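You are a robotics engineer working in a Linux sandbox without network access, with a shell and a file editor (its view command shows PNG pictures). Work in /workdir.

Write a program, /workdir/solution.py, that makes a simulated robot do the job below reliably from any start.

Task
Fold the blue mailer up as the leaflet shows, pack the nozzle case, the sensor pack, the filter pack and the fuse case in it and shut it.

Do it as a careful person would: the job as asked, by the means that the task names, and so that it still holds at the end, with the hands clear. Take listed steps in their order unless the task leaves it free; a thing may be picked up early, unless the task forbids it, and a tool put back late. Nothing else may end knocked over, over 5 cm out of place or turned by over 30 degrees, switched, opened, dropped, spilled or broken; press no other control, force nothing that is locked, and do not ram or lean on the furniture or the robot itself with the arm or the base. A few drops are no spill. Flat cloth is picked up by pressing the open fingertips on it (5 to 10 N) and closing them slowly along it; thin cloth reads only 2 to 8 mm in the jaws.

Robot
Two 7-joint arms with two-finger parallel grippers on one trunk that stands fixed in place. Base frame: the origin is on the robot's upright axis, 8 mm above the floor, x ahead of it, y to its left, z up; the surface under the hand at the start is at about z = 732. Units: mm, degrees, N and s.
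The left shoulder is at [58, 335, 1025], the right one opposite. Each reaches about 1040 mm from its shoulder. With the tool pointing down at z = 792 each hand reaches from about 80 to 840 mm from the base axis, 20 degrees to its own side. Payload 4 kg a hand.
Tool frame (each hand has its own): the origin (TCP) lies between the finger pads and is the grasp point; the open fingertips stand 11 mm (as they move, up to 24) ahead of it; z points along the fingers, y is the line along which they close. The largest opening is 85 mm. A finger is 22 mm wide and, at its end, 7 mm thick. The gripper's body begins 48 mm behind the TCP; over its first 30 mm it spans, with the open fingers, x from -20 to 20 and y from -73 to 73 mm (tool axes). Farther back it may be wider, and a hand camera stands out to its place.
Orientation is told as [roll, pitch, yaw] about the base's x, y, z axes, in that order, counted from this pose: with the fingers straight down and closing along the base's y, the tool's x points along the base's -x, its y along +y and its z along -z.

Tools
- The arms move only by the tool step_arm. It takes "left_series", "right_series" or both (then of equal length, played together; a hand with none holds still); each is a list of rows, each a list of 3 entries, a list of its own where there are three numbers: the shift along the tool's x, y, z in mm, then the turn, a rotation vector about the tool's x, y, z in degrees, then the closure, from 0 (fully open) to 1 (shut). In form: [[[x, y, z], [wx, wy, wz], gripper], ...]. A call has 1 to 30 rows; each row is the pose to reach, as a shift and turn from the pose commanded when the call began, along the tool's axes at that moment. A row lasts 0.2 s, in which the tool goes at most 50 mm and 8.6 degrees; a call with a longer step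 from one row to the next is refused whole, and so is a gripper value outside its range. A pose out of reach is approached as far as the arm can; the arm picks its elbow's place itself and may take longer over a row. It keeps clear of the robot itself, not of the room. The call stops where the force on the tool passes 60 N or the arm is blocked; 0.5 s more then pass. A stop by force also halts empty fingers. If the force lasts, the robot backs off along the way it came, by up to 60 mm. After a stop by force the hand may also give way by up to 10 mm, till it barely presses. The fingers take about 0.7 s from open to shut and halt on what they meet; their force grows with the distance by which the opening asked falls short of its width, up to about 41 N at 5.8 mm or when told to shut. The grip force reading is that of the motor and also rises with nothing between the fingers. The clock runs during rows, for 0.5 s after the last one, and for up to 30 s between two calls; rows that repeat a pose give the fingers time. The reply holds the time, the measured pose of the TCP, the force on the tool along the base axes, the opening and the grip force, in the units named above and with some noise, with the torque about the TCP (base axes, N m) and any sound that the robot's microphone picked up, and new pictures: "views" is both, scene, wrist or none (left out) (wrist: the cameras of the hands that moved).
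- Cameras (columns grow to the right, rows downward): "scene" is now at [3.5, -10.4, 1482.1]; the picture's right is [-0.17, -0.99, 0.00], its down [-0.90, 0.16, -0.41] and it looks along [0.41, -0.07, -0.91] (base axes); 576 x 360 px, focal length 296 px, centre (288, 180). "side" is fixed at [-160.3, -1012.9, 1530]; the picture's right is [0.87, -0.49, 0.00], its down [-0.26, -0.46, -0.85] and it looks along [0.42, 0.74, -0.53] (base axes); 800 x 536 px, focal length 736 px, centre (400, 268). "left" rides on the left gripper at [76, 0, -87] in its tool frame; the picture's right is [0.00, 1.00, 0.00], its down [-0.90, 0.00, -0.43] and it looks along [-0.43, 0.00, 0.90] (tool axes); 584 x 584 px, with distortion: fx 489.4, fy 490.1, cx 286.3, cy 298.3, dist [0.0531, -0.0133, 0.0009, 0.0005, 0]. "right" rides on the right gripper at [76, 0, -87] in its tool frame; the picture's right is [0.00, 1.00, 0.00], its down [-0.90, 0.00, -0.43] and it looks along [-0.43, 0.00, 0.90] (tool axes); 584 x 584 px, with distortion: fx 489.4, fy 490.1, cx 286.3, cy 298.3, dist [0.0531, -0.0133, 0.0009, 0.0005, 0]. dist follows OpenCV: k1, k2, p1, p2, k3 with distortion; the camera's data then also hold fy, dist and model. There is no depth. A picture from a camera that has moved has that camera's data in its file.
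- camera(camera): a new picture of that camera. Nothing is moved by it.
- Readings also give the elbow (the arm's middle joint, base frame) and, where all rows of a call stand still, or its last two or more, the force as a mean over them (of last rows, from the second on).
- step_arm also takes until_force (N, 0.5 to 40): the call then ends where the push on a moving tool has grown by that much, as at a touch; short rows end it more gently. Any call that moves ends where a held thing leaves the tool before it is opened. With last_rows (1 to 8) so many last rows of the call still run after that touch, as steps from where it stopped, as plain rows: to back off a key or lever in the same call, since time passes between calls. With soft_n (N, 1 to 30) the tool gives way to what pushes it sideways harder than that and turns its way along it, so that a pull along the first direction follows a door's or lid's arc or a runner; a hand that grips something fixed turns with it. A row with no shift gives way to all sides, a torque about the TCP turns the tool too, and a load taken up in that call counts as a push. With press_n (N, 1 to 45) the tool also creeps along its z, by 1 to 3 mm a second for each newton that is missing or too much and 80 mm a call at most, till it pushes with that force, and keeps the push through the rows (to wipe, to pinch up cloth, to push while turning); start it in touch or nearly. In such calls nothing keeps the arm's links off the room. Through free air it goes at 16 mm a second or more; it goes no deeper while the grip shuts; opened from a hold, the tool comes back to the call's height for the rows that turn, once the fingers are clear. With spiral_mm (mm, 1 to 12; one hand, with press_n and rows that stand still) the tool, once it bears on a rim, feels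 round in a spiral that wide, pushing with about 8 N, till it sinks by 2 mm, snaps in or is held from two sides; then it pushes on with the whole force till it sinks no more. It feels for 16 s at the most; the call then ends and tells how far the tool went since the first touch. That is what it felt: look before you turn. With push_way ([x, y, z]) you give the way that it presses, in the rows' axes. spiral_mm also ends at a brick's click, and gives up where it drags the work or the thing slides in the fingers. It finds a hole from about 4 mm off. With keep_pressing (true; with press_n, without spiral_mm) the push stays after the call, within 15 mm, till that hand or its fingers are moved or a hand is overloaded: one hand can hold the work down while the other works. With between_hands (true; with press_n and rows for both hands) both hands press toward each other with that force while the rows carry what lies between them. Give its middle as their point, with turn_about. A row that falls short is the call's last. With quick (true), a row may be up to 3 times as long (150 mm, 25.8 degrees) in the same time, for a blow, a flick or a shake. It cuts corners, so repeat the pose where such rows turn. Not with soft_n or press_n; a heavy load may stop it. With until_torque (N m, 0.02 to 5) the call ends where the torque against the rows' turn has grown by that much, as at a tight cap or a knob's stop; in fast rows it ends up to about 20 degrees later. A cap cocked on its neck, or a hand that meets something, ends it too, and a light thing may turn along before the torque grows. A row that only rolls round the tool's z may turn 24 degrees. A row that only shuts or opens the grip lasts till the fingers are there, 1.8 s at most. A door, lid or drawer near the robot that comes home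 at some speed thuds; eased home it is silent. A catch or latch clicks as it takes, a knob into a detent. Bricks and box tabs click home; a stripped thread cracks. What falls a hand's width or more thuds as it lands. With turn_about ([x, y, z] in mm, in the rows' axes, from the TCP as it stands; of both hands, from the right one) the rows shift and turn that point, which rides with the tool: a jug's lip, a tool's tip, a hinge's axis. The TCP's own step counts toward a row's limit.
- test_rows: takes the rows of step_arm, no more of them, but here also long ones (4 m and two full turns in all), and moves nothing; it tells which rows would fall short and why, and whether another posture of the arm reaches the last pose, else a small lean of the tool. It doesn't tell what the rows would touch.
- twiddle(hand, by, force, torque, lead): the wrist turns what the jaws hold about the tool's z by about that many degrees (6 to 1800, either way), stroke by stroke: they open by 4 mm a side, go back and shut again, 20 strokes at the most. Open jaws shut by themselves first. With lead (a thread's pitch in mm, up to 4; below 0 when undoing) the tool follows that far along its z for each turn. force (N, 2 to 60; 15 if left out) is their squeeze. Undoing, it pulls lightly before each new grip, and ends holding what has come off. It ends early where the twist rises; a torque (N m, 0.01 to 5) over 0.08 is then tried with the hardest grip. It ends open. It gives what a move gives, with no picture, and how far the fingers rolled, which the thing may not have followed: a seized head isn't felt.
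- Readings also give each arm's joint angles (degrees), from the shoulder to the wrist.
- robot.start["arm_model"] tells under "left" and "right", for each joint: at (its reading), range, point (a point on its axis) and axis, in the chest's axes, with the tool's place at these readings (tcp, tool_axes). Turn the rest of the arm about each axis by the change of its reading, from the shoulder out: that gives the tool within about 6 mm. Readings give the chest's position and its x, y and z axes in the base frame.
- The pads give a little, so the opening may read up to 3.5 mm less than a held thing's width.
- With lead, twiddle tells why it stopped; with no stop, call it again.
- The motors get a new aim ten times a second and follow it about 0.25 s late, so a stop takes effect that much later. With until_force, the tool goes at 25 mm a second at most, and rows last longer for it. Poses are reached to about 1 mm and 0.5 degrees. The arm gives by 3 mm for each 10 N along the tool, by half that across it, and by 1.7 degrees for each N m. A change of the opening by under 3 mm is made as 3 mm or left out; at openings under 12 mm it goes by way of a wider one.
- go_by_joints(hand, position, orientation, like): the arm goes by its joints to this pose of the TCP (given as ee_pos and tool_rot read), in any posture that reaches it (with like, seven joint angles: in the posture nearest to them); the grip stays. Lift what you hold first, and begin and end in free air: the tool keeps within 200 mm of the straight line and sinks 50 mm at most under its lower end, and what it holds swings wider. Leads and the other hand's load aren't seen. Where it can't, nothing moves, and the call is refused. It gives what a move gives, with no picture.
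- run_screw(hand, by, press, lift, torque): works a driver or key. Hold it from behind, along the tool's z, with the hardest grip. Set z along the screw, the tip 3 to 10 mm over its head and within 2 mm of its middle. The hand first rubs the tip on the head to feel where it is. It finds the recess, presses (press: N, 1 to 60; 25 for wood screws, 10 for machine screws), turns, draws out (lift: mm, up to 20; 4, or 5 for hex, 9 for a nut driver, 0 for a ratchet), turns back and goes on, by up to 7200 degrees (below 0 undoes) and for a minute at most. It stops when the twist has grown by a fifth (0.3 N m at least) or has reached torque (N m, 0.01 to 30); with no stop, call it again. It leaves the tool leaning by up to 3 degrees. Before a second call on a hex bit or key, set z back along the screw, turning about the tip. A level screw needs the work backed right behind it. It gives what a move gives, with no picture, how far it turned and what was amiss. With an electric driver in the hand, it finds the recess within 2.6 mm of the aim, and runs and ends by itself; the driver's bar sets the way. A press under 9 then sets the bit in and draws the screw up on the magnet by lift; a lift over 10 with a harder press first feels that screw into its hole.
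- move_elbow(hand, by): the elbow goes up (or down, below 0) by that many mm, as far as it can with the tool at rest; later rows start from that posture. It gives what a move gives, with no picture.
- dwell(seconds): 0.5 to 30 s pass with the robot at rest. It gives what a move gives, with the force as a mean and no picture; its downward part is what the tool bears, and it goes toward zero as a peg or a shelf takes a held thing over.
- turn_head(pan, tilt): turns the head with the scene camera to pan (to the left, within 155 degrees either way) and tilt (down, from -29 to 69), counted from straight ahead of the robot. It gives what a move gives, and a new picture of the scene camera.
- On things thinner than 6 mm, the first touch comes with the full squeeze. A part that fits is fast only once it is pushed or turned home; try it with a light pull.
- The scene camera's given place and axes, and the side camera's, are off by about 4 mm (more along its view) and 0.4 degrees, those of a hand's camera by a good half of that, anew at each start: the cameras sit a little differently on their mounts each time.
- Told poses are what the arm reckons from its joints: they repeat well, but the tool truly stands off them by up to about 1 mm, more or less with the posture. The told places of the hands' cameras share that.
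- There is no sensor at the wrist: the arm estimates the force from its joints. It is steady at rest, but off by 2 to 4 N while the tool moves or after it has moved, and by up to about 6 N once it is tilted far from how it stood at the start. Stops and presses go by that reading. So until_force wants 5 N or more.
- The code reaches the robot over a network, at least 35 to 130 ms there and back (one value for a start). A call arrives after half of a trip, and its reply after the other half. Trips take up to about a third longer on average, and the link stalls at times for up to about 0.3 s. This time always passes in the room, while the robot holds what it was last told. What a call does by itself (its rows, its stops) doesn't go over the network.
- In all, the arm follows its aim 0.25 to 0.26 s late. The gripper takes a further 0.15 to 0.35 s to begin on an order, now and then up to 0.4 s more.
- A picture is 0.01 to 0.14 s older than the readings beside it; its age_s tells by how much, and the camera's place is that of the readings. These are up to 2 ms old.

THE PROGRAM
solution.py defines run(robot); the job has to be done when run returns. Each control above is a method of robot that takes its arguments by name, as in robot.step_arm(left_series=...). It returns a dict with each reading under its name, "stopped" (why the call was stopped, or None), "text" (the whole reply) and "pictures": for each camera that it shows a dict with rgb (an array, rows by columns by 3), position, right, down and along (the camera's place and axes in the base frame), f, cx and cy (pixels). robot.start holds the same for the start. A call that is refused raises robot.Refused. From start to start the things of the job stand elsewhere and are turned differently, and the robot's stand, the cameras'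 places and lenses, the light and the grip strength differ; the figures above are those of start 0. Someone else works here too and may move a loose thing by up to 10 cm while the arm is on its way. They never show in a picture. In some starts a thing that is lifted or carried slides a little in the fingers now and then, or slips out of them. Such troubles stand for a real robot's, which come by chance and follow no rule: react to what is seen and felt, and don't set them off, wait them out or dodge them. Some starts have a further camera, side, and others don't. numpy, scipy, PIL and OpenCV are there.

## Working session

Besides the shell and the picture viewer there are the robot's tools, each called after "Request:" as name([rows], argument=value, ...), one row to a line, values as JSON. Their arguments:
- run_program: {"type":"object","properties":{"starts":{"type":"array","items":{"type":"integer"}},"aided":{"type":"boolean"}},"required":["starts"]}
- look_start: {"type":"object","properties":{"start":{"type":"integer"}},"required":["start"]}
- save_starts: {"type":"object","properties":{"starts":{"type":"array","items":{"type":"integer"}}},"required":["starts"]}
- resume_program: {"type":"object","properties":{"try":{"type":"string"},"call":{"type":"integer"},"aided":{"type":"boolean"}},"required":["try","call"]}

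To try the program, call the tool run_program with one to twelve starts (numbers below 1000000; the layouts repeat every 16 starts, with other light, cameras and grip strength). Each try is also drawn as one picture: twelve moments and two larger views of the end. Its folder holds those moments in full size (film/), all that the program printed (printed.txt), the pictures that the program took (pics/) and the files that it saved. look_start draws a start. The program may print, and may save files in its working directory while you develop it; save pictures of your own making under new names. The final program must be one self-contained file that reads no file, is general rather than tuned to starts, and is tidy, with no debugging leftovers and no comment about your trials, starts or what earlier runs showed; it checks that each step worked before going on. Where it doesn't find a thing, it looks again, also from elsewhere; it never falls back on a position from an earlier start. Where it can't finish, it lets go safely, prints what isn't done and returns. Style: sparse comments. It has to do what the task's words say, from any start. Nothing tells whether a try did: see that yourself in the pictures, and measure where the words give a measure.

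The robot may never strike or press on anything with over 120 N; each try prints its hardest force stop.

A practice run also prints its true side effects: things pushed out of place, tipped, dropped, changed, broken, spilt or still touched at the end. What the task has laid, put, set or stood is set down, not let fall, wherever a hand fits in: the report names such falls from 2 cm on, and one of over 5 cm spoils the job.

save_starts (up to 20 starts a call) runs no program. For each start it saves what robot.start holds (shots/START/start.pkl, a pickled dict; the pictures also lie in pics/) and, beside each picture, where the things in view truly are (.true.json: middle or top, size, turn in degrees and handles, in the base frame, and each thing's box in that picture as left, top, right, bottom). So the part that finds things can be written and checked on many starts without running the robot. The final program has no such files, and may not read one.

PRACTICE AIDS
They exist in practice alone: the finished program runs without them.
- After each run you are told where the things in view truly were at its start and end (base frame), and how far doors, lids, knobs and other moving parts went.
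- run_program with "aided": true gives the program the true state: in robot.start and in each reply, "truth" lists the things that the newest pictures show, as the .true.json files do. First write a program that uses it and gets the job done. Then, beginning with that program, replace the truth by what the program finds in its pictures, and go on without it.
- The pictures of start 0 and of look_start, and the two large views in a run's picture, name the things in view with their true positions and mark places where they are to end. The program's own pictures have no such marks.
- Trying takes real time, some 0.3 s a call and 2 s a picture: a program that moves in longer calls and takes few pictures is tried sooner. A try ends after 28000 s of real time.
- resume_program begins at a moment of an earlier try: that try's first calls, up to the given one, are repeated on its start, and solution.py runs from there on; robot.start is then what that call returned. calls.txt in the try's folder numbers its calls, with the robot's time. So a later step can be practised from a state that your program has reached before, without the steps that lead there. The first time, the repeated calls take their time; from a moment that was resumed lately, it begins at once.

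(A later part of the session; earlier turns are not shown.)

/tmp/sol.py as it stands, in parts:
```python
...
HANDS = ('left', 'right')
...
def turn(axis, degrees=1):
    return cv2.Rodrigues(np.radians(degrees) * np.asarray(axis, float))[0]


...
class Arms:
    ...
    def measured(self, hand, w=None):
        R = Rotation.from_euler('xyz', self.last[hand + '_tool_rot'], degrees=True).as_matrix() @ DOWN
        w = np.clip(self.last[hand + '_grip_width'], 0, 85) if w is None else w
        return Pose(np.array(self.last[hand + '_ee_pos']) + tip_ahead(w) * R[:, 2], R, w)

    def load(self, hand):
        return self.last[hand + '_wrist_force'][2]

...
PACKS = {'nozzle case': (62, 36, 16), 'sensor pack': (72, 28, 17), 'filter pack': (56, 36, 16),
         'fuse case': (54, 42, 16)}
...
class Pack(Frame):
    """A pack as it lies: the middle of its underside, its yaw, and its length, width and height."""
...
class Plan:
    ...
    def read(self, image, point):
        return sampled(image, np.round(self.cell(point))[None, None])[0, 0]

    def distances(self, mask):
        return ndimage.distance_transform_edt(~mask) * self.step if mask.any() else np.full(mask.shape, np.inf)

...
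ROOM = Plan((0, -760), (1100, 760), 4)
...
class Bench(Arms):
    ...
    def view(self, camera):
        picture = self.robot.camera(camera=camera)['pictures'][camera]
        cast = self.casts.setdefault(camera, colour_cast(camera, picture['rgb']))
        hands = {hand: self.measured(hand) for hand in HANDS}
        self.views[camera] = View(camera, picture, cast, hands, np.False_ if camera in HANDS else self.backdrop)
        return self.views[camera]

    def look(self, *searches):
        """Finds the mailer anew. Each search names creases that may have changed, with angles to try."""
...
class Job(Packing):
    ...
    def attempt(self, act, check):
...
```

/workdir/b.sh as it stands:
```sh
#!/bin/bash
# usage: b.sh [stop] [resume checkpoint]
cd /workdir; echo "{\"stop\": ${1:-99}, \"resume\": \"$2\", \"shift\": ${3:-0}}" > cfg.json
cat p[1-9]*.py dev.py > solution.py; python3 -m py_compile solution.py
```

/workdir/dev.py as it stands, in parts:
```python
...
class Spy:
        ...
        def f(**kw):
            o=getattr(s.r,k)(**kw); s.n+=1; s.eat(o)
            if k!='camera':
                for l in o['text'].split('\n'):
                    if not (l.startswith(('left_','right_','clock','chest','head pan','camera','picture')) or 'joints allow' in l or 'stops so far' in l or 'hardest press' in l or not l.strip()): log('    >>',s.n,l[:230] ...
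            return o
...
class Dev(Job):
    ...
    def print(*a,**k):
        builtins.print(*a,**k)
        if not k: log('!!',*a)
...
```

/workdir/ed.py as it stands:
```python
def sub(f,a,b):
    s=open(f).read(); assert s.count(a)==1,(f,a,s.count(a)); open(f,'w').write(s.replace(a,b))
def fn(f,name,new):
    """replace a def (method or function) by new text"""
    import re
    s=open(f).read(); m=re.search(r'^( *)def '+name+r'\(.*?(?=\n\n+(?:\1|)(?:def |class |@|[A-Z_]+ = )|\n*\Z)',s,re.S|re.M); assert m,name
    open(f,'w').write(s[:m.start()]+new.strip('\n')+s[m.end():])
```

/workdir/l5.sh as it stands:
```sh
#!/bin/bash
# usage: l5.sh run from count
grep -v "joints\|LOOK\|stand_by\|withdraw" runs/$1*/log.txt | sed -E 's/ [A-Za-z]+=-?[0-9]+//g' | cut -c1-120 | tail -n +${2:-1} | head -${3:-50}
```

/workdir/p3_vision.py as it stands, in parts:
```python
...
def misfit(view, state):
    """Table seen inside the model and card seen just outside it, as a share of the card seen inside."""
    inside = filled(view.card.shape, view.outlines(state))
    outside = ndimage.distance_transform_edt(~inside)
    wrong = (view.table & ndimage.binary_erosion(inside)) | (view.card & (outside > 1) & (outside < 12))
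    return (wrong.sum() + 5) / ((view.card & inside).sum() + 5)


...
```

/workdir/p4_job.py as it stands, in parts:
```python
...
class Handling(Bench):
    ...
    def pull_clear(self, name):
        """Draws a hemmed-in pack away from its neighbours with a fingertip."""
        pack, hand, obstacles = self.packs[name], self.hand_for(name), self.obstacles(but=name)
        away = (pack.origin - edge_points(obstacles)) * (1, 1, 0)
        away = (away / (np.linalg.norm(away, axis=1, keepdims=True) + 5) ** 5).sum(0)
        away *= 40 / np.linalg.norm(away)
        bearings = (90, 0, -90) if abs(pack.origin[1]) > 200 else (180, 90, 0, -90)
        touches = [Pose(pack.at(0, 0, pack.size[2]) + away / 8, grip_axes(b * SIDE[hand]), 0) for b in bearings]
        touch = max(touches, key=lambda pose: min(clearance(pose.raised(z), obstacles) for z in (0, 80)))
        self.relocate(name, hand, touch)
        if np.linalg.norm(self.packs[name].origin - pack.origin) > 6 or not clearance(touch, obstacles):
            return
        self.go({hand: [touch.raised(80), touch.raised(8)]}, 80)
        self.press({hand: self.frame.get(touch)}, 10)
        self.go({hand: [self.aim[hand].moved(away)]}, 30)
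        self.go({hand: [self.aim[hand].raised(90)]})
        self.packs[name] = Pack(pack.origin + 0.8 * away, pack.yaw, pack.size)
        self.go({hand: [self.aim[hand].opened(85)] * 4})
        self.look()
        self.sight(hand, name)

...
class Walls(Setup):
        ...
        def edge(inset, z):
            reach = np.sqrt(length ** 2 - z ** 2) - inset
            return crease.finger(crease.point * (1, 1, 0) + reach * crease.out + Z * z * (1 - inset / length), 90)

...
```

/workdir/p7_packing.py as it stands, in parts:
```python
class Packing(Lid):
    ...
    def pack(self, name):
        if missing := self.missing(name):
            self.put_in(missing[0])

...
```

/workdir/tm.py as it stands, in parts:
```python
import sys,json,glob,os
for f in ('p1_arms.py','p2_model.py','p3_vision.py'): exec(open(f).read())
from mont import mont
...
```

View /workdir/v/t7.png

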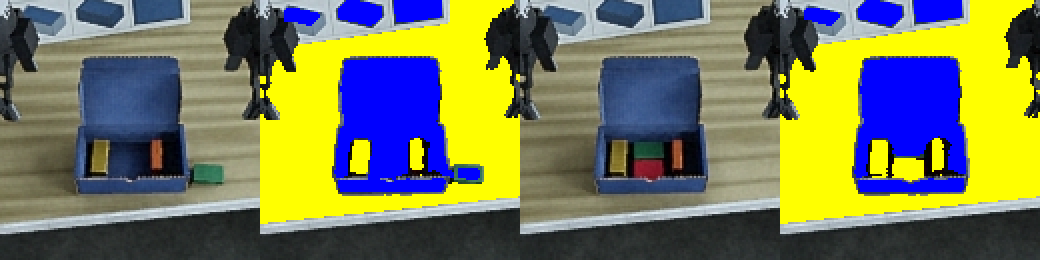

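```bash
cd /workdir && python3 - <<'E'
from ed import *
sub('p3_vision.py',"""    wrong = (view.table & ndimage.binary_erosion(inside)) | (view.card & (outside > 1) & (outside < 12))
""","""    # Packs in the box may have the table's colour.
    table = view.table & ~ndimage.binary_fill_holes(ndimage.binary_closing(view.card))
    wrong = (table & ndimage.binary_erosion(inside)) | (view.card & (outside > 1) & (outside < 12))
""")
E
cat p6_lid.py; cat p5_sides.py
```

```text
LID = Crease([0, 56.5, 58.5], Z, -Y)
LID_DEPTH = 109.3


def lid_grip(x, lid, height, w=0, lean=0):
    """Jaws astride the lid, this far up from its crease, with the camera on the outer side."""
    return Pose(LID.point + x * X + height * LID.along(lid), turn(X, lid) @ grip_axes(180 * (x < 0), lean), w)


def flap_grip(lid, flap, w, height=124):
    """Jaws astride the bent flap. The wrist leans outwards, which keeps the elbow away from the head."""
    return lid_grip(42, lid, height, w, 26).turned(LID.point + LID_DEPTH * LID.along(lid), X, flap)


def wing_push(side, lid, angle, lean=15):
    give = np.interp(angle, [0, 40, 110, 150], [0, 5, 5, 0]) * LID.along(lid + 90)
    crease = Crease(LID.point + 87 * side * X + 64 * LID.along(lid) + give, X * side, LID.along(lid + 90))
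    R = turn(X, -12) @ grip_axes(90, side * np.interp(angle, [0, 90], [25, lean]),
                                 -np.interp(angle, [0, 90, 150], [0, 5, 12]))
    return Pose(crease.point + np.interp(angle, [0, 60], [33, 36]) * crease.along(angle)
                + np.interp(angle, [0, 45, 90], [12.5, 10, 7]) * crease.behind(angle), R, 0)


def lid_push(lid, inset, lean, w):
    """Jaws astride the flap's crease, the far fingertip on the lid this far from it."""
    R = turn(X, lean) @ grip_axes(0)
    return Pose(LID.face(lid, LID_DEPTH - inset) - w / 2 * LID.behind(lean), R, w)


class Lid(Sides):
    """Bends the wings and the flap and shuts the lid."""

    def lid_slope(self):
        return self.state['lid'] + self.state['back'] - 90

    def push_wing(self, hand, fold, lean):
        side = SIDE[hand]
        push = partial(wing_push, side, self.lid_slope(), lean=lean)
        self.move(hand, [push(-25).moved(vec(90 * side, 10, 100)), push(-25).moved(50 * side * X), push(-25)])
        self.move(hand, [push(a) for a in range(-20, fold + 1, 15)], 80)
        self.wait(3)
        self.move(hand, [push(a) for a in range(fold - 10, 44, -15)] + [push(45).moved(vec(70 * side, 0, 100))])
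        self.state[hand + ' wing'] = 88

    def bend_wing(self, hand):
        side, other, lid = SIDE[hand], OTHER[hand], self.lid_slope()
        grip, to_lid = lid_grip(-22 * side, -12, 98), LID.along(lid) - LID.along(-12)
        astride, half, grip = grip.moved(160 * to_lid).opened(55), grip.moved(115 * to_lid), grip.moved(70 * to_lid)
        above = Pose(astride.tip + 85 * LID.along(-12), turn(X, 12) @ grip.R, 55)
        self.move(hand, [wing_push(side, lid, -25).moved(vec(90 * side, 10, 100))])
        self.approach(other, above)
        self.move(other, [astride, half.opened(30), grip.opened(10), grip, grip, grip])
        if not self.holds(other):
            raise Setback('the fingers have missed the lid')
        self.look({'lid': range(-36, -7, 4), 'flap': (0, 10)})
        self.push_wing(hand, 160, 15)
        self.move(other, [grip.opened(20)] * 3 + [half.opened(55), above])

    def wing_is_bent(self, hand):
        self.inspect(*({side + ' wing': range(0, 111, 5)} for side in (hand, OTHER[hand])))
        return self.state[hand + ' wing'] > 88

    def hold_box(self, hand):
        side = SIDE[hand]
        R = grip_axes(90 - 90 * side, 25 * side)
        self.hold(hand, Pose(vec(99.5 * side, -5, 60) + 4 * R[:, 0], R, 60), 35)

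    def release_box(self, hand):
        free = self.frame.get(self.measured(hand))
        self.move(hand, [free.raised(3), free.raised(70)], 100)

    def bend_flap(self):
        astride = flap_grip(-12, 0, 40).moved(150 * (LID.along(self.lid_slope()) - LID.along(-12)))
        self.hold_box('left')
        self.move('right', [astride.moved(vec(30, 0, 60)), astride] + [flap_grip(-27, 8, w) for w in (15, 0, 0, 0, 0)])
        self.move('right', [flap_grip(-26 - flap / 8, flap, 0) for flap in range(12, 97, 6)])
        self.wait(2)
        self.move('right', [flap_grip(-36, 80, 10), flap_grip(-32, 60, 20), flap_grip(-27, 45, 40),
                            flap_grip(-27, 45, 40, 190)])
        self.state['flap'] = 50
        self.release_box('left')

    def flap_is_bent(self):
        self.inspect({'flap': range(0, 91, 6), 'lid': range(-40, 1, 5)})
        return self.state['flap'] > 38

    def tuck_flap(self):
        """One finger pushes the lid over while the other bends the flap, so that it passes inside the front wall."""
        first = min(self.lid_slope(), 50)
        start = lid_push(first, 10, -12, 70).moved(12 * LID.behind(first))
        swing = [start.moved(65 * LID.along(-12)), start]
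        swing += [lid_push(lid, 10, -12, 70) for lid in np.linspace(first, 50, 10)]
        self.move('right', swing[:2])
        free = vec(*self.last['right_wrist_force'])
        for begin, end in ((2, 10), (10, 11), (11, 12)):
            self.move('right', swing[begin:end], 80)
            if np.linalg.norm(self.last['right_wrist_force'] - free) > 8:
                self.move('right', swing[:end][::-1], 80)
                raise Setback('a wing has caught on a side wall')
        self.move('right', [lid_push(50, 10, -12, w) for w in (64, 58, 52, 47, 42, 42, 42)])
        way = [(51, 22, 4, 42), (53, 37, 12, 42), (57, 45, 17, 42), (62, 46, 19, 42), (67, 45, 20, 42),
               (74, 40, 18, 42), (79, 36, 12, 50), (83, 34, 5, 60), (86, 32, 0, 64)]
        self.move('right', [lid_push(*stop) for stop in way], 40)
        self.wait(2)
        self.move('right', [self.at('right').raised(50)], 100)
        self.state.update(lid=82, flap=96)
        self.look({'lid': range(-30, 91, 6), 'flap': (45, 60, 100)})

    def shut(self):
        for hand in HANDS:
            if self.state['lid'] < 20 and not self.wing_is_bent(hand):
                self.hold_box(OTHER[hand])
                self.push_wing(hand, 115, 45)
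                self.release_box(OTHER[hand])
                self.inspect()
        self.hold_box('left')
        if self.state['lid'] < 68:
            self.tuck_flap()
        if self.state['lid'] < 68:
            raise Setback('the flap has missed the inside of the front wall')
        top = Pose([0, -35, 58], grip_axes(0), 0)
        self.move('right', [top.raised(55)] * 4)
        self.move('right', [top.raised(5)], 40)
        self.press({'right': top}, 12)
        self.wait(4)
        gap = self.frame.local(self.measured('right').tip)[2] - top.tip[2]
        self.move('right', [top.raised(100)])
        self.state.update(lid=min(91.5 - 0.6 * gap, 90), flap=90)
        self.release_box('left')

    def is_shut(self):
        self.inspect({'lid': range(-30, 91, 4), 'flap': (45, 60, 90)})
        return self.state['lid'] + self.state['back'] > 176


def across_side(side, pad, lean, w, forward=10):
    """Jaws astride a side wall; pad is the inner fingertip's distance from the middle and its height."""
    R = turn(Y, side * lean) @ grip_axes(90, 0, -forward)
    tip = vec(side * pad[0], 0, pad[1] + 11 * sind(forward))
    return Pose(tip + vec(side * cosd(lean), 0, -sind(lean)) * w / 2, R, w)


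def rolling(side, angle, radius, outer_pad, lean=0, rise=0):
    """The inner finger on a side's inner wall, which points along angle (270 is straight down)."""
    hinge = vec(np.interp(angle, [165, 270], [96, 91.4]), np.interp(angle, [165, 270], [60, 59]) + rise)
    pad = hinge + radius * vec(cosd(angle), sind(angle)) + 1.3 * vec(sind(angle), -cosd(angle))
    return across_side(side, pad, lean, (outer_pad - pad[0]) / cosd(lean))


class Sides(Walls):
    """Turns the ears in and rolls the side walls over them."""

    def fold_ear(self, hand, wall):
        side, back = SIDE[hand], wall == 'back'
        end = 1 if back else -1
        crease = Crease([95 * side, end * (56.5 + 16 * cosd(self.state[wall])), 14], X * side, -Y * end)

        def push(angle):
            R = grip_axes(90 - 90 * side, side * back * np.interp(angle, [60, 120], [45, 0]),
                          np.interp(angle, [20, 80, 140, 165], [0, -15, -15, -22] if back else [0, 0, 0, 8]))
            return Pose(crease.point + 40 * crease.along(angle) + 13.8 * crease.behind(angle), R, 0)

        first = min(self.state[f'{hand} {wall} ear'], 45) - 25
        beside = push(first).moved(45 * side * X)
        self.move(hand, [beside.raised(100), beside, push(first)])
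        self.move(hand, [push(a) for a in range(-75, 166, 15) if a > first], 150)
        self.wait(3)
        self.move(hand, [push(a) for a in range(150, 69, -15)]
                  + [push(60).moved(20 * side * X), push(60).moved(vec(50 * side, 0, 100))], 150)
        self.state[f'{hand} {wall} ear'] = 92

    def fold_ears(self, hand):
        side = SIDE[hand]
        self.hold(OTHER[hand], Pose([-25 * side, -5, 7.5], grip_axes(90 + 90 * side, -25 * side), 0))
        for wall in ('back', 'front'):
            self.fold_ear(hand, wall)
        self.move(OTHER[hand], [self.at(OTHER[hand]).raised(100)])

    def ears_are_in(self, hand):
        ears = [ear for ear in EARS if hand in ear]
        self.inspect(*({ear: range(-54, 61, 6)} for ear in ears))
        for ear in ears:
            angle, plainness = ear_angle([self.views[camera] for camera in HANDS], self.state, ear)
            self.state[ear] = angle if plainness > 0.45 else min(self.state[ear], 60)
        return min(self.state[ear] for ear in ears) > 85

    def hold_ears(self, hand):
        """Pinches both ears of one end and draws them down, just so far that the long walls stand upright."""
        down = Pose([95 * SIDE[hand], 0, CARD], grip_axes(-90), 0)
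        pinch = down.raised(max(0.9 * (88.5 - (self.state['front'] + self.state['back']) / 2), 1))
        self.approach(hand, pinch.opened(40).raised(100))
        self.move(hand, [pinch.opened(40).raised(12), pinch.opened(20).raised(4)]
                  + [pinch.opened(12)] * 2 + [pinch] * 4)
        self.move(hand, [down.raised(-14)], 30)
        self.state.update(front=88, back=88)
        self.look_again()
        if not self.holds(hand):
            raise Setback('the fingers have missed the ears')

    def hold_side(self, hand):
        down = Pose([95 * SIDE[hand], 0, CARD], grip_axes(-90), 0)
        self.approach(hand, down.opened(30).raised(100))
        self.move(hand, [down.opened(30).raised(12), down.opened(20).raised(3)] + [down.raised(1)] * 4)
        self.move(hand, [down.raised(-12)], 30)
        self.look_again()

    def lift_side(self, hand):
        """Lifts the side's far end, which also breaks in its top crease, then pushes it up and over."""
        side = SIDE[hand]
        foot, top = Crease([98 * side, 0, 1.3], X * side), Crease([96 * side, 0, 59], X * side)

        def end(x, z, slope=90):
            return foot.finger(vec(x * side, 0, z), slope)

        def wedge(angle):
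            stops = [1, 5, 12, 22, 35]
            return foot.finger(foot.face(angle, np.interp(angle, stops, [116, 108, 94, 88, 86])),
                               np.interp(angle, stops, [85, 70, 52, 50, 45]))

        def over(angle):
            return top.finger(top.face(angle, np.interp(angle, [95, 165], [30, 34])),
                              np.interp(angle, [100, 165], [45, 90]))

        self.move(hand, [end(225, 70)])
        floor = self.feel(hand, end(225, 0))
        way = ([(217.5, -1.5), (213.5, -1.5)] + [(210.5, z) for z in (-1.5, -1.5, -1, 0, 1, 2, 3.5, 6, 9, 14)]
               + [(209.5, 20), (207.5, 30), (203, 40), (196, 49), (186, 56, 88)] + [(174, 58, 85)] * 5)
        give = len(self.locked) * foot.out
        self.move(hand, [end(*stop).moved(floor * Z - give) for stop in way], 70)
        self.move(hand, [end(200, 40), end(218, 15), end(224, 3)], 150)
        self.move(hand, [wedge(a).raised(floor + 1.5) for a in (1, 5, 12, 17, 22)], 100)
        self.move(hand, [wedge(a) for a in (28, 35, 42, 48)], 100)
        self.move(hand, [wedge(a) for a in (56, 64, 72, 80, 88)], 100)
        self.move(hand, [over(a) for a in range(95, 166, 10)], 100)
        self.move(hand, [across_side(side, (63, 67), 0, 0)], 100)
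        self.move(hand, [rolling(side, 168, 35, 116)] * 2 + [rolling(side, 180, 41, 112, 8)], 50)

    def gather_side(self, hand):
        """Presses the top crease of a side that has sprung back half rolled up, and gets the jaws astride it."""
        side = SIDE[hand]
        foot, top = Crease([98 * side, 0, 1.3], X * side), Crease([96.5 * side, 0, 59], X * side)

        def astride(angle):
            lean, w = np.interp(angle, [45, 80], [35, 8]), np.interp(angle, [45, 80], [40, 55])
            pad = foot.face(angle, 50) - w * foot.along(-lean)
            return across_side(side, (pad[0] * side, pad[2]), lean, w)

        up = [foot.finger(foot.face(angle, radius), 45)
              for angle, radius in ((25, 50), (45, 50), (65, 50), (90, 52), (90, 60))]
        over = [top.finger(top.face(slope + 90, 12), slope).raised(-depth)
                for slope, depth in ((45, 0), (60, 2), (75, 6), (100, 11))]
        beside = up[0].moved(40 * foot.out)
        self.move(hand, [beside.raised(90), beside])
        self.move(hand, up, 60)
        self.move(hand, over, 30)
        self.wait(3)
        self.move(hand, over[::-1] + up[:0:-1], 100)
        self.move(hand, [astride(35).moved(vec(20 * side, 0, 70))] * 2 + [astride(35)])
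        self.move(hand, [astride(angle) for angle in range(44, 81, 9)], 60)

    def roll_side(self, hand):
        """Rolls the inner wall against the outer one, wipes it down in a light pinch and seats the tabs."""
        side, self.clicks = SIDE[hand], 0
        self.move(hand, [rolling(side, 195, 42, 104, 8), rolling(side, 210, 44, 101, 4)], 50)
        self.move(hand, [rolling(side, *stop) for stop in ((225, 46, 102), (240, 48, 104, -5), (250, 49, 106, -9))], 25)
        self.wait(2)
        pinch = rolling(side, 270, 49, 105.5, -9, 3.5)
        self.move(hand, [rolling(side, 258, 49, 105.5, -9, 2)] * 3 + [pinch.opened(12.5)] * 5, 25)
        for w, depth in ((12.5, 10), (9.4, 17)):
            if not self.clicks:
                self.move(hand, [self.at(hand).opened(w)] * 3 + [pinch.opened(w).raised(-depth)], 15)
        free, strip = pinch.opened(30).raised(-6), across_side(side, (93, 61), 0, 0, 0)
        self.move(hand, [free] * 5 + [free.raised(66), strip.raised(18)], 100)
        self.press({hand: strip}, 28)
        self.wait(2)
        self.move(hand, [strip.raised(60)])

    def fold_side(self, hand):
        other = OTHER[hand]
        if other in self.locked:
            self.hold_side(other)
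        else:
            self.hold_ears(other)
        if self.state[hand + ' outer'] > 30 and self.state[hand + ' top'] + self.state[hand + ' inner'] > 75:
            self.gather_side(hand)
        else:
            self.lift_side(hand)
        self.roll_side(hand)
        self.state.update({hand + ' outer': 90, hand + ' top': 90, hand + ' inner': 90, 'front': 90, 'back': 89})
        free = self.frame.get(self.measured(other, 0)).opened(30)
        self.move(other, [free] * 5 + [free.raised(90)], 100)

    def side_is_locked(self, hand):
        outer, top, inner = (f'{hand} {part}' for part in ('outer', 'top', 'inner'))
        self.inspect({outer: range(0, 91, 15), top: range(0, 91, 30), inner: range(0, 91, 30)})
        if self.clicks and self.state[outer] > 84:
            self.state.update(dict.fromkeys((outer, top, inner, hand + ' front ear', hand + ' back ear'), 90))
            self.locked.add(hand)
            self.clicks = 0
        return hand in self.locked
```

```bash
cd /workdir && echo '[{"nozzle case":104,"sensor pack":106,"filter pack":108,"fuse case":112}]' > drops.json; ./b.sh 99 runs/074_start15/cp10.pkl
```

```text
(no output)
```

Request:
resume_program(try="074_start15", call=292, aided=true)

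```text
start 15: the program crashed; ended at 1158 s after 393 calls; force stops 0; side effects: spare fuses on the floor; picture: runs/109_start15/film.png
truly, at the start (base frame, mm): blue mailer middle [530.0, -27.0, 744.0], turned -130.0 degrees; nozzle case middle [427.0, 334.0, 750.0], turned -32.0 degrees; blue mailer inside top [533.0, -30.0, 745.0], turned -130.0 degrees; sensor pack middle [428.0, 240.0, 751.0], turned -134.0 degrees; filter pack middle [462.0, -331.0, 750.0], turned 120.0 degrees; fuse case middle [665.0, -325.0, 750.0], turned -69.0 degrees; blue mailer right back ear middle [516.0, -172.0, 744.0], turned to 0.0 degrees (shut 90.0, open 0.0); blue mailer right lid wing middle [589.0, -219.0, 744.0], turned to 0.0 degrees (shut 90.0, open 0.0); blue mailer right inner wall middle [406.0, -172.0, 744.0], turned to 0.0 degrees (shut 90.0, open 0.0); blue mailer right wall top middle [427.0, -148.0, 744.0], turned to 0.0 degrees (shut 90.0, open 0.0); blue mailer right outer wall middle [447.0, -124.0, 744.0], turned to -0.0 degrees (shut 90.0, open 0.0); blue mailer back wall middle [594.0, -82.0, 744.0], turned to -0.0 degrees (shut 90.0, open 0.0); blue mailer left front ear middle [544.0, 118.0, 744.0], turned to -0.0 degrees (shut 90.0, open 0.0); blue mailer lid middle [658.0, -136.0, 744.0], turned to -0.0 degrees (shut 90.0, open 0.0); blue mailer right front ear middle [388.0, -64.0, 744.0], turned to -0.0 degrees (shut 90.0, open 0.0); blue mailer front wall middle [465.0, 28.0, 744.0], turned to 0.0 degrees (shut 90.0, open 0.0)
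truly, at the end (base frame, mm): 
truly, parts that move: blue mailer right back ear turns from 90 (shut) to 0 (open) degrees: 0 at the start, 0 to 89.5 on the way, 89.5 at the end; blue mailer right lid wing turns from 90 (shut) to 0 (open) degrees: 0 at the start, 0 to 90.2 on the way, 90.1 at the end; blue mailer right inner wall turns from 90 (shut) to 0 (open) degrees: 0 at the start, 0 to 86.4 on the way, 86.4 at the end; blue mailer right wall top turns from 90 (shut) to 0 (open) degrees: 0 at the start, 0 to 92.9 on the way, 92.9 at the end; blue mailer right outer wall turns from 90 (shut) to 0 (open) degrees: -0 at the start, -0 to 89.5 on the way, 89.5 at the end; blue mailer back wall turns from 90 (shut) to 0 (open) degrees: -0 at the start, -0 to 89.5 on the way, 89.5 at the end; blue mailer left front ear turns from 90 (shut) to 0 (open) degrees: -0 at the start, -0 to 89.5 on the way, 89.5 at the end; blue mailer lid turns from 90 (shut) to 0 (open) degrees: -0 at the start, -29.2 to -0 on the way, -29.2 at the end
dropped nozzle case -175,-38,8 tilt 180 yaw -60
Setback: staged slip
dropped sensor pack -123,-25,9 tilt 180 yaw -83
Setback: staged slip
dropped filter pack 154,-30,8 tilt 180 yaw -24
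Setback: staged slip
dropped fuse case 119,-67,21 tilt 90 yaw -82
Setback: staged slip
Setback: the fuse case is nowhere to be seen
Setback: the fuse case is nowhere to be seen
Setback: the fuse case is nowhere to be seen
Traceback (most recent call last):
  File "solution.py", line 1779, in run
    if os.path.exists('/workdir/exp.py'): exec(open('/workdir/exp.py').read(),{**globals(),'job':job,'s':job,'save':save}); return
                                          ~~~~^^^^^^^^^^^^^^^^^^^^^^^^^^^^^^^^^^^^^^^^^^^^^^^^^^^^^^^^^^^^^^^^^^^^^^^^^^^^
  File "<string>", line 23, in <module>
  File "solution.py", line 1683, in attempt
    self.guarded(arranged_act)
    ~~~~~~~~~~~~^^^^^^^^^^^^^^
  File "solution.py", line 1670, in guarded
    return action()
  File "solution.py", line 1680, in arranged_act
    act()
    ~~~^^
  File "solution.py", line 1644, in pack
    self.put_in(missing[0])
    ~~~~~~~~~~~^^^^^^^^^^^^
  File "solution.py", line 1612, in put_in
    hand, grip = self.pick_squarely(name)
                 ~~~~~~~~~~~~~~~~~~^^^^^^
  File "solution.py", line 1586, in pick_squarely
    hand, grip = self.pick(name)
                 ~~~~~~~~~^^^^^^
  File "solution.py", line 1565, in pick
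    return super().pick(name)
           ~~~~~~~~~~~~^^^^^^
  File "solution.py", line 916, in pick
    self.relocate(name, hand, wide)
    ~~~~~~~~~~~~~^^^^^^^^^^^^^^^^^^
  File "solution.py", line 857, in relocate
    self.search(name, hand)
    ~~~~~~~~~~~^^^^^^^^^^^^
  File "<string>", line 19, in search
RuntimeError: too many searches
```

```bash
cd /workdir; n=$(./l5.sh 109 1 1000 | grep -n "dropped fuse" | cut -d: -f1); ./l5.sh 109 $((n-5)) 26 | sed -E 's/ M-?[0-9]+,-?[0-9]+ y-?[0-9]+//'; grep -n "~~.*fuse" runs/109_start15/log.txt | cut -c1-140; grep -n "" runs/109_start15/calls.txt | sed -n '1p;$p' | cut -c1-150
```

```text
504 t838 pick:23 |r 328.9,197.9,6.4 w54.0 F-1,0,0
    ~~ 505 fuse case 666,-326,750 -> 444,-115,822 tilt 1
505 t844 carry:3 |r 112.2,-20.5,77.9 w54.0 F-1,0,0
    ~~ 506 fuse case 444,-115,822 -> 396,-123,763 tilt 90
506 t845 lower_in:5 |r 82.8,-19.8,77.2 w51.2 F0,1,-2
!! dropped fuse case 119,-67,21 tilt 90 yaw -82
!! Setback: staged slip
  SEE 514 s
516 t868 travel:4 |r -0.1,-19.8,108.4 w84.8 F-1,0,1
517 t868 look_inside:3 |r 0.1,-20.3,108.1 w84.8 F-1,0,0
  SEE 520 r sen 464,60 e1,1 fil 487,3 e0,1 MISSED fuse case MISSED nozzle case
521 t872 travel:4 |r 77.6,-20.3,228.6 w84.8 F-0,1,-0
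  SEE 522 r fus 395,-122 e-1,1
523 t875 travel:4 |r 122.9,-70.6,228.2 w84.8 F-0,0,0
  SEE 524 r fus 396,-122 e-0,1
525 t879 pull_clear:12 |r 123.4,-71.0,49.7 w0.0 F1,-1,-1
526 t880 press:2 |r 123.6,-70.9,47.2 w0.0 F2,-1,-2
527 t881 press:6 |r 123.9,-70.5,41.7 w0.0 F1,-0,10
    ~~ 528 fuse case 396,-123,763 -> 378,-153,763 tilt 91
528 t883 pull_clear:14 |r 154.6,-92.0,41.5 w0.0 F-4,-1,6
    ~~ 529 fuse case 378,-153,763 -> 448,-218,65 tilt 99
    >> 529 heard: thud, thud
529 t884 pull_clear:15 |r 156.5,-93.2,127.8 w0.0 F1,1,0
530 t885 pull_clear:17 |r 156.4,-93.4,128.0 w85.0 F-1,1,-2 
  SEE 534 r MISSED fuse case
535 t887 travel:4 |r 146.4,-86.9,104.8 w85.0 F-1,0,-1 
205:    ~~ 505 fuse case 666,-326,750 -> 444,-115,822 tilt 1
207:    ~~ 506 fuse case 444,-115,822 -> 396,-123,763 tilt 90
228:    ~~ 528 fuse case 396,-123,763 -> 378,-153,763 tilt 91
230:    ~~ 529 fuse case 378,-153,763 -> 448,-218,65 tilt 99
1:1 7.2 s go_by_joints
685:685 1158.0 s camera
```

```bash
cd /workdir && python3 - <<'E'
from ed import *
sub('p4_job.py','''"""Draws a hemmed-in pack away from its neighbours with a fingertip."""''','''"""Draws a hemmed-in pack away from its neighbours with a fingertip, but not towards the table's edge."""''')
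sub('p4_job.py',"""        away *= 40 / np.linalg.norm(away)
""","""        to_edge = ROOM.distances(~self.top)
        to_edge = np.minimum(to_edge, min(ROOM.read(to_edge, pack.origin) + 8, 60))
        away = max((40 * turn(Z, angle) @ away / np.linalg.norm(away) for angle in range(0, 360, 10)),
                   key=lambda way: way @ away / np.linalg.norm(away) + 5 * ROOM.read(to_edge, pack.origin + way))
""")
E
sed -n 66,100p dev.py | cut -c1-260; sed -n '505,515p' runs/109_start15/calls.txt; ls runs/109_start15 | tr '\n' ' '; ls runs/109_start15/looks | tr '\n' ' ' | grep -o "5[01][0-9].pkl"
```

```text
    import builtins
    def print(*a,**k):
        builtins.print(*a,**k)
        if not k: log('!!',*a)
    saved=pickle.load(open('/workdir/'+CFG['resume'],'rb')) if robot.start['clock']>1 else None
    job=Dev(Spy(robot,saved['n'] if saved else 0))
    def enc(v):
        if isinstance(v,Pack): return ('Pack',v.origin,v.yaw,v.size)
        if isinstance(v,Frame): return ('Frame',v.origin,v.yaw)
        if isinstance(v,Pose): return ('Pose',v.tip,v.R,v.w)
        return {k:enc(x) for k,x in v.items()} if isinstance(v,dict) else v
    def dec(v):
        if isinstance(v,tuple) and v and isinstance(v[0],str) and v[0] in('Frame','Pose','Pack'): return globals()[v[0]](*v[1:])
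        return {k:dec(x) for k,x in v.items()} if isinstance(v,dict) else v
    if saved: job.__dict__.update(dec(saved['job'])); job.robot.T={**saved['T'],**job.robot.T}
    def save(i): log('== SAVED %d call %d'%(i,job.robot.n)); pickle.dump(dict(i=i,n=job.robot.n,T=job.robot.T,job=enc({k:v for k,v in job.__dict__.items() if k not in('robot','last','views') and not callable(v)})),open('cp%d.pkl'%i,'wb'))
    if os.path.exists('/workdir/exp.py'): exec(open('/workdir/exp.py').read(),{**globals(),'job':job,'s':job,'save':save}); return
    done=[]
    for i,(what,step,check) in enumerate(job.steps()):
        if saved and i<saved['i']+CFG.get('shift',0): continue
        if i>0:
            Arms.wait(job,.5); log('== CHECKPOINT %d call %d: %s'%(i,job.robot.n,what))
            pickle.dump(dict(i=i,n=job.robot.n,T=job.robot.T,job=enc({k:v for k,v in job.__dict__.items() if k not in('robot','last','views')})),open('cp%d.pkl'%i,'wb'))
        if i>=CFG.get('stop',99): break
        n=[0]
        def counted(): n[0]+=1; return step()
        ok=job.attempt(counted,check); done.append('%d:%d@%d'%(i,n[0],job.robot.n+1))
        if not ok: print('FAILED',what); break
    else:
        Arms.wait(job,.5); pickle.dump(dict(i=i+1,n=job.robot.n,T=job.robot.T,job=enc({k:v for k,v in job.__dict__.items() if k not in('robot','last','views')})),open('cp%d.pkl'%(i+1),'wb'))
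    print('tries',*done)
505 843.7 s step_arm
506 845.3 s step_arm
507 845.4 s camera
508 847.0 s step_arm
509 850.5 s step_arm
510 857.1 s step_arm
511 858.6 s step_arm
512 858.7 s camera
513 858.8 s camera
514 858.9 s camera
515 865.9 s step_arm
calls.txt film film.png log.txt looks pics printed.txt solution.py 514.pkl
```

```bash
cd /workdir && cat > exp.py <<'E'
for h in HANDS: s.aim[h]=s.measured(h,85)
s.look()
_,_,_,T=pickle.load(open('/workdir/runs/109_start15/looks/514.pkl','rb'))
for n in list(PACKS)[:3]:
    s.packs[n]=Pack([*T[n]['centre'][:2],s.state['z']+1.4],T[n]['yaw'],PACKS[n]); s.packed.add(n)
s.packs['fuse case']=Pack([444,-115,s.state['z']],s.packs['fuse case'].yaw,PACKS['fuse case'])
real_search=s.search; cnt=[0]
def search(*a):
    cnt[0]+=1
    if cnt[0]>2: raise RuntimeError('too many searches')
    return real_search(*a)
s.search=search
n='fuse case'
if s.attempt(partial(s.pack,n),partial(s.is_packed,n)): print('shut',s.attempt(s.shut,s.is_shut))
else: print('FAILED')
E
./b.sh 99 runs/074_start15/cp10.pkl
```

```text
(no output)
```

Request:
resume_program(try="109_start15", call=514, aided=true)

```text
start 15: the program ran to its end; ended at 1302 s after 312 calls; force stops 0; side effects: none; picture: runs/110_start15/film.png
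truly, at the start (base frame, mm): blue mailer middle [530.0, -27.0, 744.0], turned -130.0 degrees; nozzle case middle [427.0, 334.0, 750.0], turned -32.0 degrees; blue mailer inside top [533.0, -30.0, 745.0], turned -130.0 degrees; sensor pack middle [428.0, 240.0, 751.0], turned -134.0 degrees; filter pack middle [462.0, -331.0, 750.0], turned 120.0 degrees; fuse case middle [665.0, -325.0, 750.0], turned -69.0 degrees; blue mailer right back ear middle [516.0, -172.0, 744.0], turned to 0.0 degrees (shut 90.0, open 0.0); blue mailer right lid wing middle [589.0, -219.0, 744.0], turned to 0.0 degrees (shut 90.0, open 0.0); blue mailer right inner wall middle [406.0, -172.0, 744.0], turned to 0.0 degrees (shut 90.0, open 0.0); blue mailer right wall top middle [427.0, -148.0, 744.0], turned to 0.0 degrees (shut 90.0, open 0.0); blue mailer right outer wall middle [447.0, -124.0, 744.0], turned to -0.0 degrees (shut 90.0, open 0.0); blue mailer back wall middle [594.0, -82.0, 744.0], turned to -0.0 degrees (shut 90.0, open 0.0); blue mailer left front ear middle [544.0, 118.0, 744.0], turned to -0.0 degrees (shut 90.0, open 0.0); blue mailer lid middle [658.0, -136.0, 744.0], turned to -0.0 degrees (shut 90.0, open 0.0); blue mailer right front ear middle [388.0, -64.0, 744.0], turned to -0.0 degrees (shut 90.0, open 0.0); blue mailer front wall middle [465.0, 28.0, 744.0], turned to 0.0 degrees (shut 90.0, open 0.0)
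truly, at the end (base frame, mm): blue mailer middle [461.0, -2.0, 744.0], turned -89.0 degrees; nozzle case middle [451.0, -11.0, 753.0], turned -13.0 degrees; blue mailer inside top [465.0, -2.0, 745.0], turned -89.0 degrees; sensor pack middle [463.0, 74.0, 754.0], turned 1.0 degrees; filter pack middle [485.0, 32.0, 753.0], turned -89.0 degrees; fuse case middle [434.0, 35.0, 775.0], turned -93.0 degrees; blue mailer left lid wing middle [526.0, 86.0, 860.0], turned to 88.3 degrees (shut 90.0, open 0.0); blue mailer right lid wing middle [529.0, -88.0, 860.0], turned to 90.1 degrees (shut 90.0, open 0.0); blue mailer right wall top middle [462.0, -98.0, 800.0], turned to 92.8 degrees (shut 90.0, open 0.0); blue mailer left wall top middle [459.0, 93.0, 801.0], turned to 90.1 degrees (shut 90.0, open 0.0); blue mailer tuck flap middle [562.0, -1.0, 919.0], turned to 51.5 degrees (shut 90.0, open 0.0); blue mailer right outer wall middle [462.0, -101.0, 772.0], turned to 89.5 degrees (shut 90.0, open 0.0); blue mailer left outer wall middle [459.0, 96.0, 772.0], turned to 89.5 degrees (shut 90.0, open 0.0); blue mailer right inner wall middle [462.0, -94.0, 772.0], turned to 86.4 degrees (shut 90.0, open 0.0); blue mailer right front ear middle [430.0, -98.0, 771.0], turned to 89.5 degrees (shut 90.0, open 0.0); blue mailer left inner wall middle [459.0, 89.0, 773.0], turned to 90.0 degrees (shut 90.0, open 0.0)
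truly, parts that move: blue mailer right back ear turns from 90 (shut) to 0 (open) degrees: 0 at the start, 0 to 89.5 on the way, 89.5 at the end; blue mailer right lid wing turns from 90 (shut) to 0 (open) degrees: 0 at the start, 0 to 90.2 on the way, 90.1 at the end; blue mailer right inner wall turns from 90 (shut) to 0 (open) degrees: 0 at the start, 0 to 86.4 on the way, 86.4 at the end; blue mailer right wall top turns from 90 (shut) to 0 (open) degrees: 0 at the start, 0 to 92.9 on the way, 92.8 at the end; blue mailer right outer wall turns from 90 (shut) to 0 (open) degrees: -0 at the start, -0 to 89.5 on the way, 89.5 at the end; blue mailer back wall turns from 90 (shut) to 0 (open) degrees: -0 at the start, -0 to 89.5 on the way, 89.5 at the end; blue mailer left front ear turns from 90 (shut) to 0 (open) degrees: -0 at the start, -0 to 90 on the way, 89.5 at the end; blue mailer lid turns from 90 (shut) to 0 (open) degrees: -0 at the start, -29.2 to -0 on the way, -29.2 at the end
Setback: the mailer does not look as expected
Setback: the fuse case has slipped out of the fingers
Setback: a pose is out of reach
Setback: the mailer does not look as expected
Setback: a pose is out of reach
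Setback: the mailer does not look as expected
Setback: a pose is out of reach
Setback: the mailer does not look as expected
Setback: a pose is out of reach
Setback: a pose is out of reach
FAILED
```

```bash
cd /workdir && grep "~~\|!!\|SEE\|>>\|rake:5\|fish_out:1\|pull_clear:1[6]" runs/110_start15/log.txt | sed -E 's/ [A-Za-z]+=-?[0-9]+//g; s/ M-?[0-9]+,-?[0-9]+ y-?[0-9]+//; s/ (case|pack)//g; s/^ +//' | cut -c1-110 | head -75
```

```text
SEE 301 r sen 464,60 e1,1 fil 487,3 e0,1 MISSED nozzle MISSED fuse
SEE 304 r fus 396,-124 e0,-1
SEE 306 r fus 395,-123 e-1,0
~~ 311 fuse 396,-123,763 -> 408,-154,764 tilt 98
SEE 317 r fus 407,-149 e-0,2
SEE 319 r fus 407,-149 e0,2
SEE 321 r fus 407,-148 e0,3
~~ 328 fuse 408,-151,763 -> 445,3,834 tilt 90
~~ 332 fuse 445,2,834 -> 444,1,773 tilt 90
SEE 339 r sen 464,60 e1,1 MISSED filter MISSED nozzle MISSED fuse
!! Setback: the mailer does not look as expected
SEE 357 r sen 464,60 e1,1 MISSED filter MISSED nozzle MISSED fuse
369 t957 rake:5 |r 58.6,4.9,53.9 w0.0 F-1,0,0
~~ 370 nozzle 468,-61,753 -> 450,-13,753 tilt 180
~~ 370 sensor 463,59,754 -> 462,75,754 tilt 180
~~ 370 filter 487,2,753 -> 482,33,753 tilt 180
~~ 370 fuse 445,1,766 -> 442,33,766 tilt 90
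SEE 378 r noz 454,-16 e4,0 sen 462,75 e0,1 MISSED filter MISSED fuse
390 t982 rake:5 |r -38.8,-11.5,54.7 w0.0 F-1,2,4
~~ 391 nozzle 450,-16,753 -> 449,-45,753 tilt 180
~~ 391 fuse 440,34,773 -> 436,3,773 tilt 86
SEE 399 r sen 462,74 e0,0 MISSED filter MISSED nozzle MISSED fuse
400 t998 fish_out:18 |r -4.7,-10.6,77.8 w85.0 F0,1,0
401 t1001 fish_out:19 |r -4.6,-10.5,17.8 w85.0 F2,-0,11
!! Setback: the fuse has slipped out of the fingers
SEE 416 r MISSED filter MISSED nozzle
428 t1040 rake:5 |r 31.8,-11.3,53.8 w0.0 F1,2,1
~~ 429 nozzle 449,-42,753 -> 455,-15,753 tilt 180
~~ 429 fuse 438,4,774 -> 440,34,773 tilt 91
SEE 437 r noz 460,-15 e5,0 MISSED filter
438 t1058 fish_out:13 |r 43.5,-0.2,83.5 w0.0 F-1,1,-1
>> 439 right hand out of reach, approached as far as the arm can: row 7 (row 7: the arm would meet the other a
439 t1060 fish_out:14 |r 32.2,0.3,24.6 w0.0 F-1,0,-0
!! Setback: a pose is out of reach
>> 441 right hand out of reach, approached as far as the arm can: row 6 (row 6: the arm would meet the other a
>> 442 right hand out of reach, approached as far as the arm can: row 5 (row 5: the arm would meet the other a
>> 443 right hand out of reach, approached as far as the arm can: row 5 (row 5: the arm would meet the other a
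!! Setback: the mailer does not look as expected
SEE 456 r noz 460,-15 e5,0 MISSED filter
468 t1099 rake:5 |r 12.4,-1.2,54.5 w0.0 F-1,1,-0
SEE 477 r noz 458,-14 e4,0 MISSED filter
478 t1116 fish_out:13 |r 43.5,-1.8,83.7 w0.0 F-0,0,-2
>> 479 right hand out of reach, approached as far as the arm can: row 7 (row 7: the arm would meet the other a
479 t1119 fish_out:14 |r 32.5,-1.8,23.3 w0.0 F-1,2,-1
!! Setback: a pose is out of reach
>> 481 right hand out of reach, approached as far as the arm can: row 6 (row 6: the arm would meet the other a
>> 482 right hand out of reach, approached as far as the arm can: row 5 (row 5: the arm would meet the other a
>> 483 right hand out of reach, approached as far as the arm can: row 5 (row 5: the arm would meet the other a
!! Setback: the mailer does not look as expected
SEE 496 r noz 458,-14 e4,0 MISSED filter
508 t1159 rake:5 |r 12.0,-1.7,55.1 w0.0 F-2,1,-0
SEE 517 r noz 457,-13 e4,-0 MISSED filter
518 t1177 fish_out:13 |r 44.9,-2.4,83.6 w0.0 F-1,0,-0
>> 519 right hand out of reach, approached as far as the arm can: row 7 (row 7: the arm would meet the other a
519 t1179 fish_out:14 |r 32.4,-2.8,23.6 w0.0 F-1,1,-1
!! Setback: a pose is out of reach
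!! Setback: the mailer does not look as expected
SEE 534 r noz 457,-13 e4,-0 MISSED filter
546 t1215 rake:5 |r 10.9,-4.1,54.5 w0.0 F-2,0,-0
SEE 555 r noz 457,-13 e5,-1 MISSED filter
556 t1231 fish_out:13 |r 45.1,-2.7,84.1 w0.0 F-1,0,-2
>> 557 right hand out of reach, approached as far as the arm can: row 7 (row 7: the arm would meet the other a
557 t1233 fish_out:14 |r 32.7,-2.3,23.7 w0.0 F-0,1,-1
!! Setback: a pose is out of reach
>> 559 right hand out of reach, approached as far as the arm can: row 6 (row 6: the arm would meet the other a
>> 560 right hand out of reach, approached as far as the arm can: row 5 (row 5: the arm would meet the other a
>> 561 right hand out of reach, approached as far as the arm can: row 5 (row 5: the arm would meet the other a
SEE 566 s
SEE 572 r noz 457,-12 e5,-0 MISSED filter
584 t1268 rake:5 |r 10.0,-4.6,53.6 w0.0 F-1,0,0
SEE 593 r fil 486,32 e1,0 MISSED nozzle
594 t1285 fish_out:13 |r 45.6,-7.8,83.8 w0.0 F-2,0,0
>> 595 right hand out of reach, approached as far as the arm can: row 7 (row 7: the arm would meet the other a
595 t1287 fish_out:14 |r 32.3,-8.0,23.4 w0.0 F1,0,-1
!! Setback: a pose is out of reach
```

```bash
cd /workdir && ls runs/110_start15/pics | grep png | sort -n | sed -n 18,36p | tr '\n' ' '; grep "LOOK" runs/110_start15/log.txt | awk '{print $2":"$9}' | cut -d, -f1 | head -12 | tr '\n' ' '; sed -n '/def put_in/,/def lies_well/p' keep/c12/p6_lid.py | tail -16
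```

```text
604_right.png 606_scene.png 607_left.png 608_right.png 614_scene.png 615_left.png 616_right.png 620_scene.png 621_left.png 622_right.png 626_scene.png 627_left.png 628_right.png 632_scene.png 633_left.png 634_right.png 636_scene.png 637_scene.png 638_left.png 295:0.002 301:0.184 316:0.002 327:0.031 331:0.320 339:0.357 345:0.173 351:0.002 357:0.358 362:0.342 368:0.353 378:0.304 12:- lifting a flat panel: inner pad face of outer finger, hand lean 3..6 deg, tip pressed on table (z0-0.3), preload ~8 N along panel, follow arc. Worked on ear (to 48deg) and side chain; front wall (needs ~2.5-6 N lift) slipped at 6 deg with 4 N preload. lean>=12 rides over. outer side of finger r
        self.carrier, free = None, self.at(hand).opened(grip.w + 8)
        above = free.moved(vec(0, min(CLEAR_OF_LID - y, 0), HIGH_LANE - free.tip[2]))
        self.move(hand, [free] * 4 + [free.raised(max(31 - free.tip[2], 0)), above], 100)
        yaw = self.state['yaw'] + 90 * (not lengthwise)
        self.packs[name] = Pack(self.frame.at(x, y, CARD / 2), yaw, self.packs[name].size)
        inside = self.packed | {name}
        if inside == {other for other in SPOTS if not SPOTS[other][1]}:
            self.spread_packs(hand)
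        self.move(hand, [OVERLOOK] * 2)
        self.look()
        seen = self.packs_in(self.views[hand], inside)
        self.packs.update(seen)
        self.packed |= inside & seen.keys()
        self.move(hand, [Pose([160 * SIDE[hand], -40, 200], OVERLOOK.R, 85)])

    def lies_well(self, name):
```

```bash
cd /workdir
grep -n "" runs/110_start15/calls.txt | sed -n '556,570p' | cut -d: -f2 | tr '\n' ';'; ls runs/110_start15/pics | grep png | sort -n | awk -F_ '$1>552 && $1<570' | tr '\n' ' '
```

```text
556 917.6 s step_arm;557 919.0 s step_arm;558 920.0 s step_arm;559 920.1 s camera;560 920.1 s camera;561 920.2 s camera;562 923.9 s step_arm;563 930.5 s step_arm;564 932.0 s step_arm;565 932.1 s camera;566 932.2 s camera;567 932.3 s camera;568 934.4 s step_arm;569 935.9 s step_arm;570 936.7 s step_arm;569_right.png 
```

```bash
cd /workdir && python3 - <<'E'
import glob,cv2,numpy as np
run='runs/110_start15'
cams=[int(l.split()[0]) for l in open(run+'/calls.txt') if 'camera' in l and int(l.split()[0])>514]
fs=sorted(glob.glob(run+'/pics/*.png'),key=lambda f:int(f.split('/')[-1].split('_')[0]))
print(len(cams),len(fs)); fs=fs[-len(cams):]
m=dict(zip(cams,fs)); print(m[561],m[565])
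a=cv2.resize(cv2.imread(m[561]),(420,420)); b=cv2.imread(m[565])[120:260,218:358]
cv2.imwrite('v/t8.png',np.hstack([a,cv2.resize(b,(420,420))]))
E
```

```text
135 136
runs/110_start15/pics/616_right.png runs/110_start15/pics/620_scene.png
```

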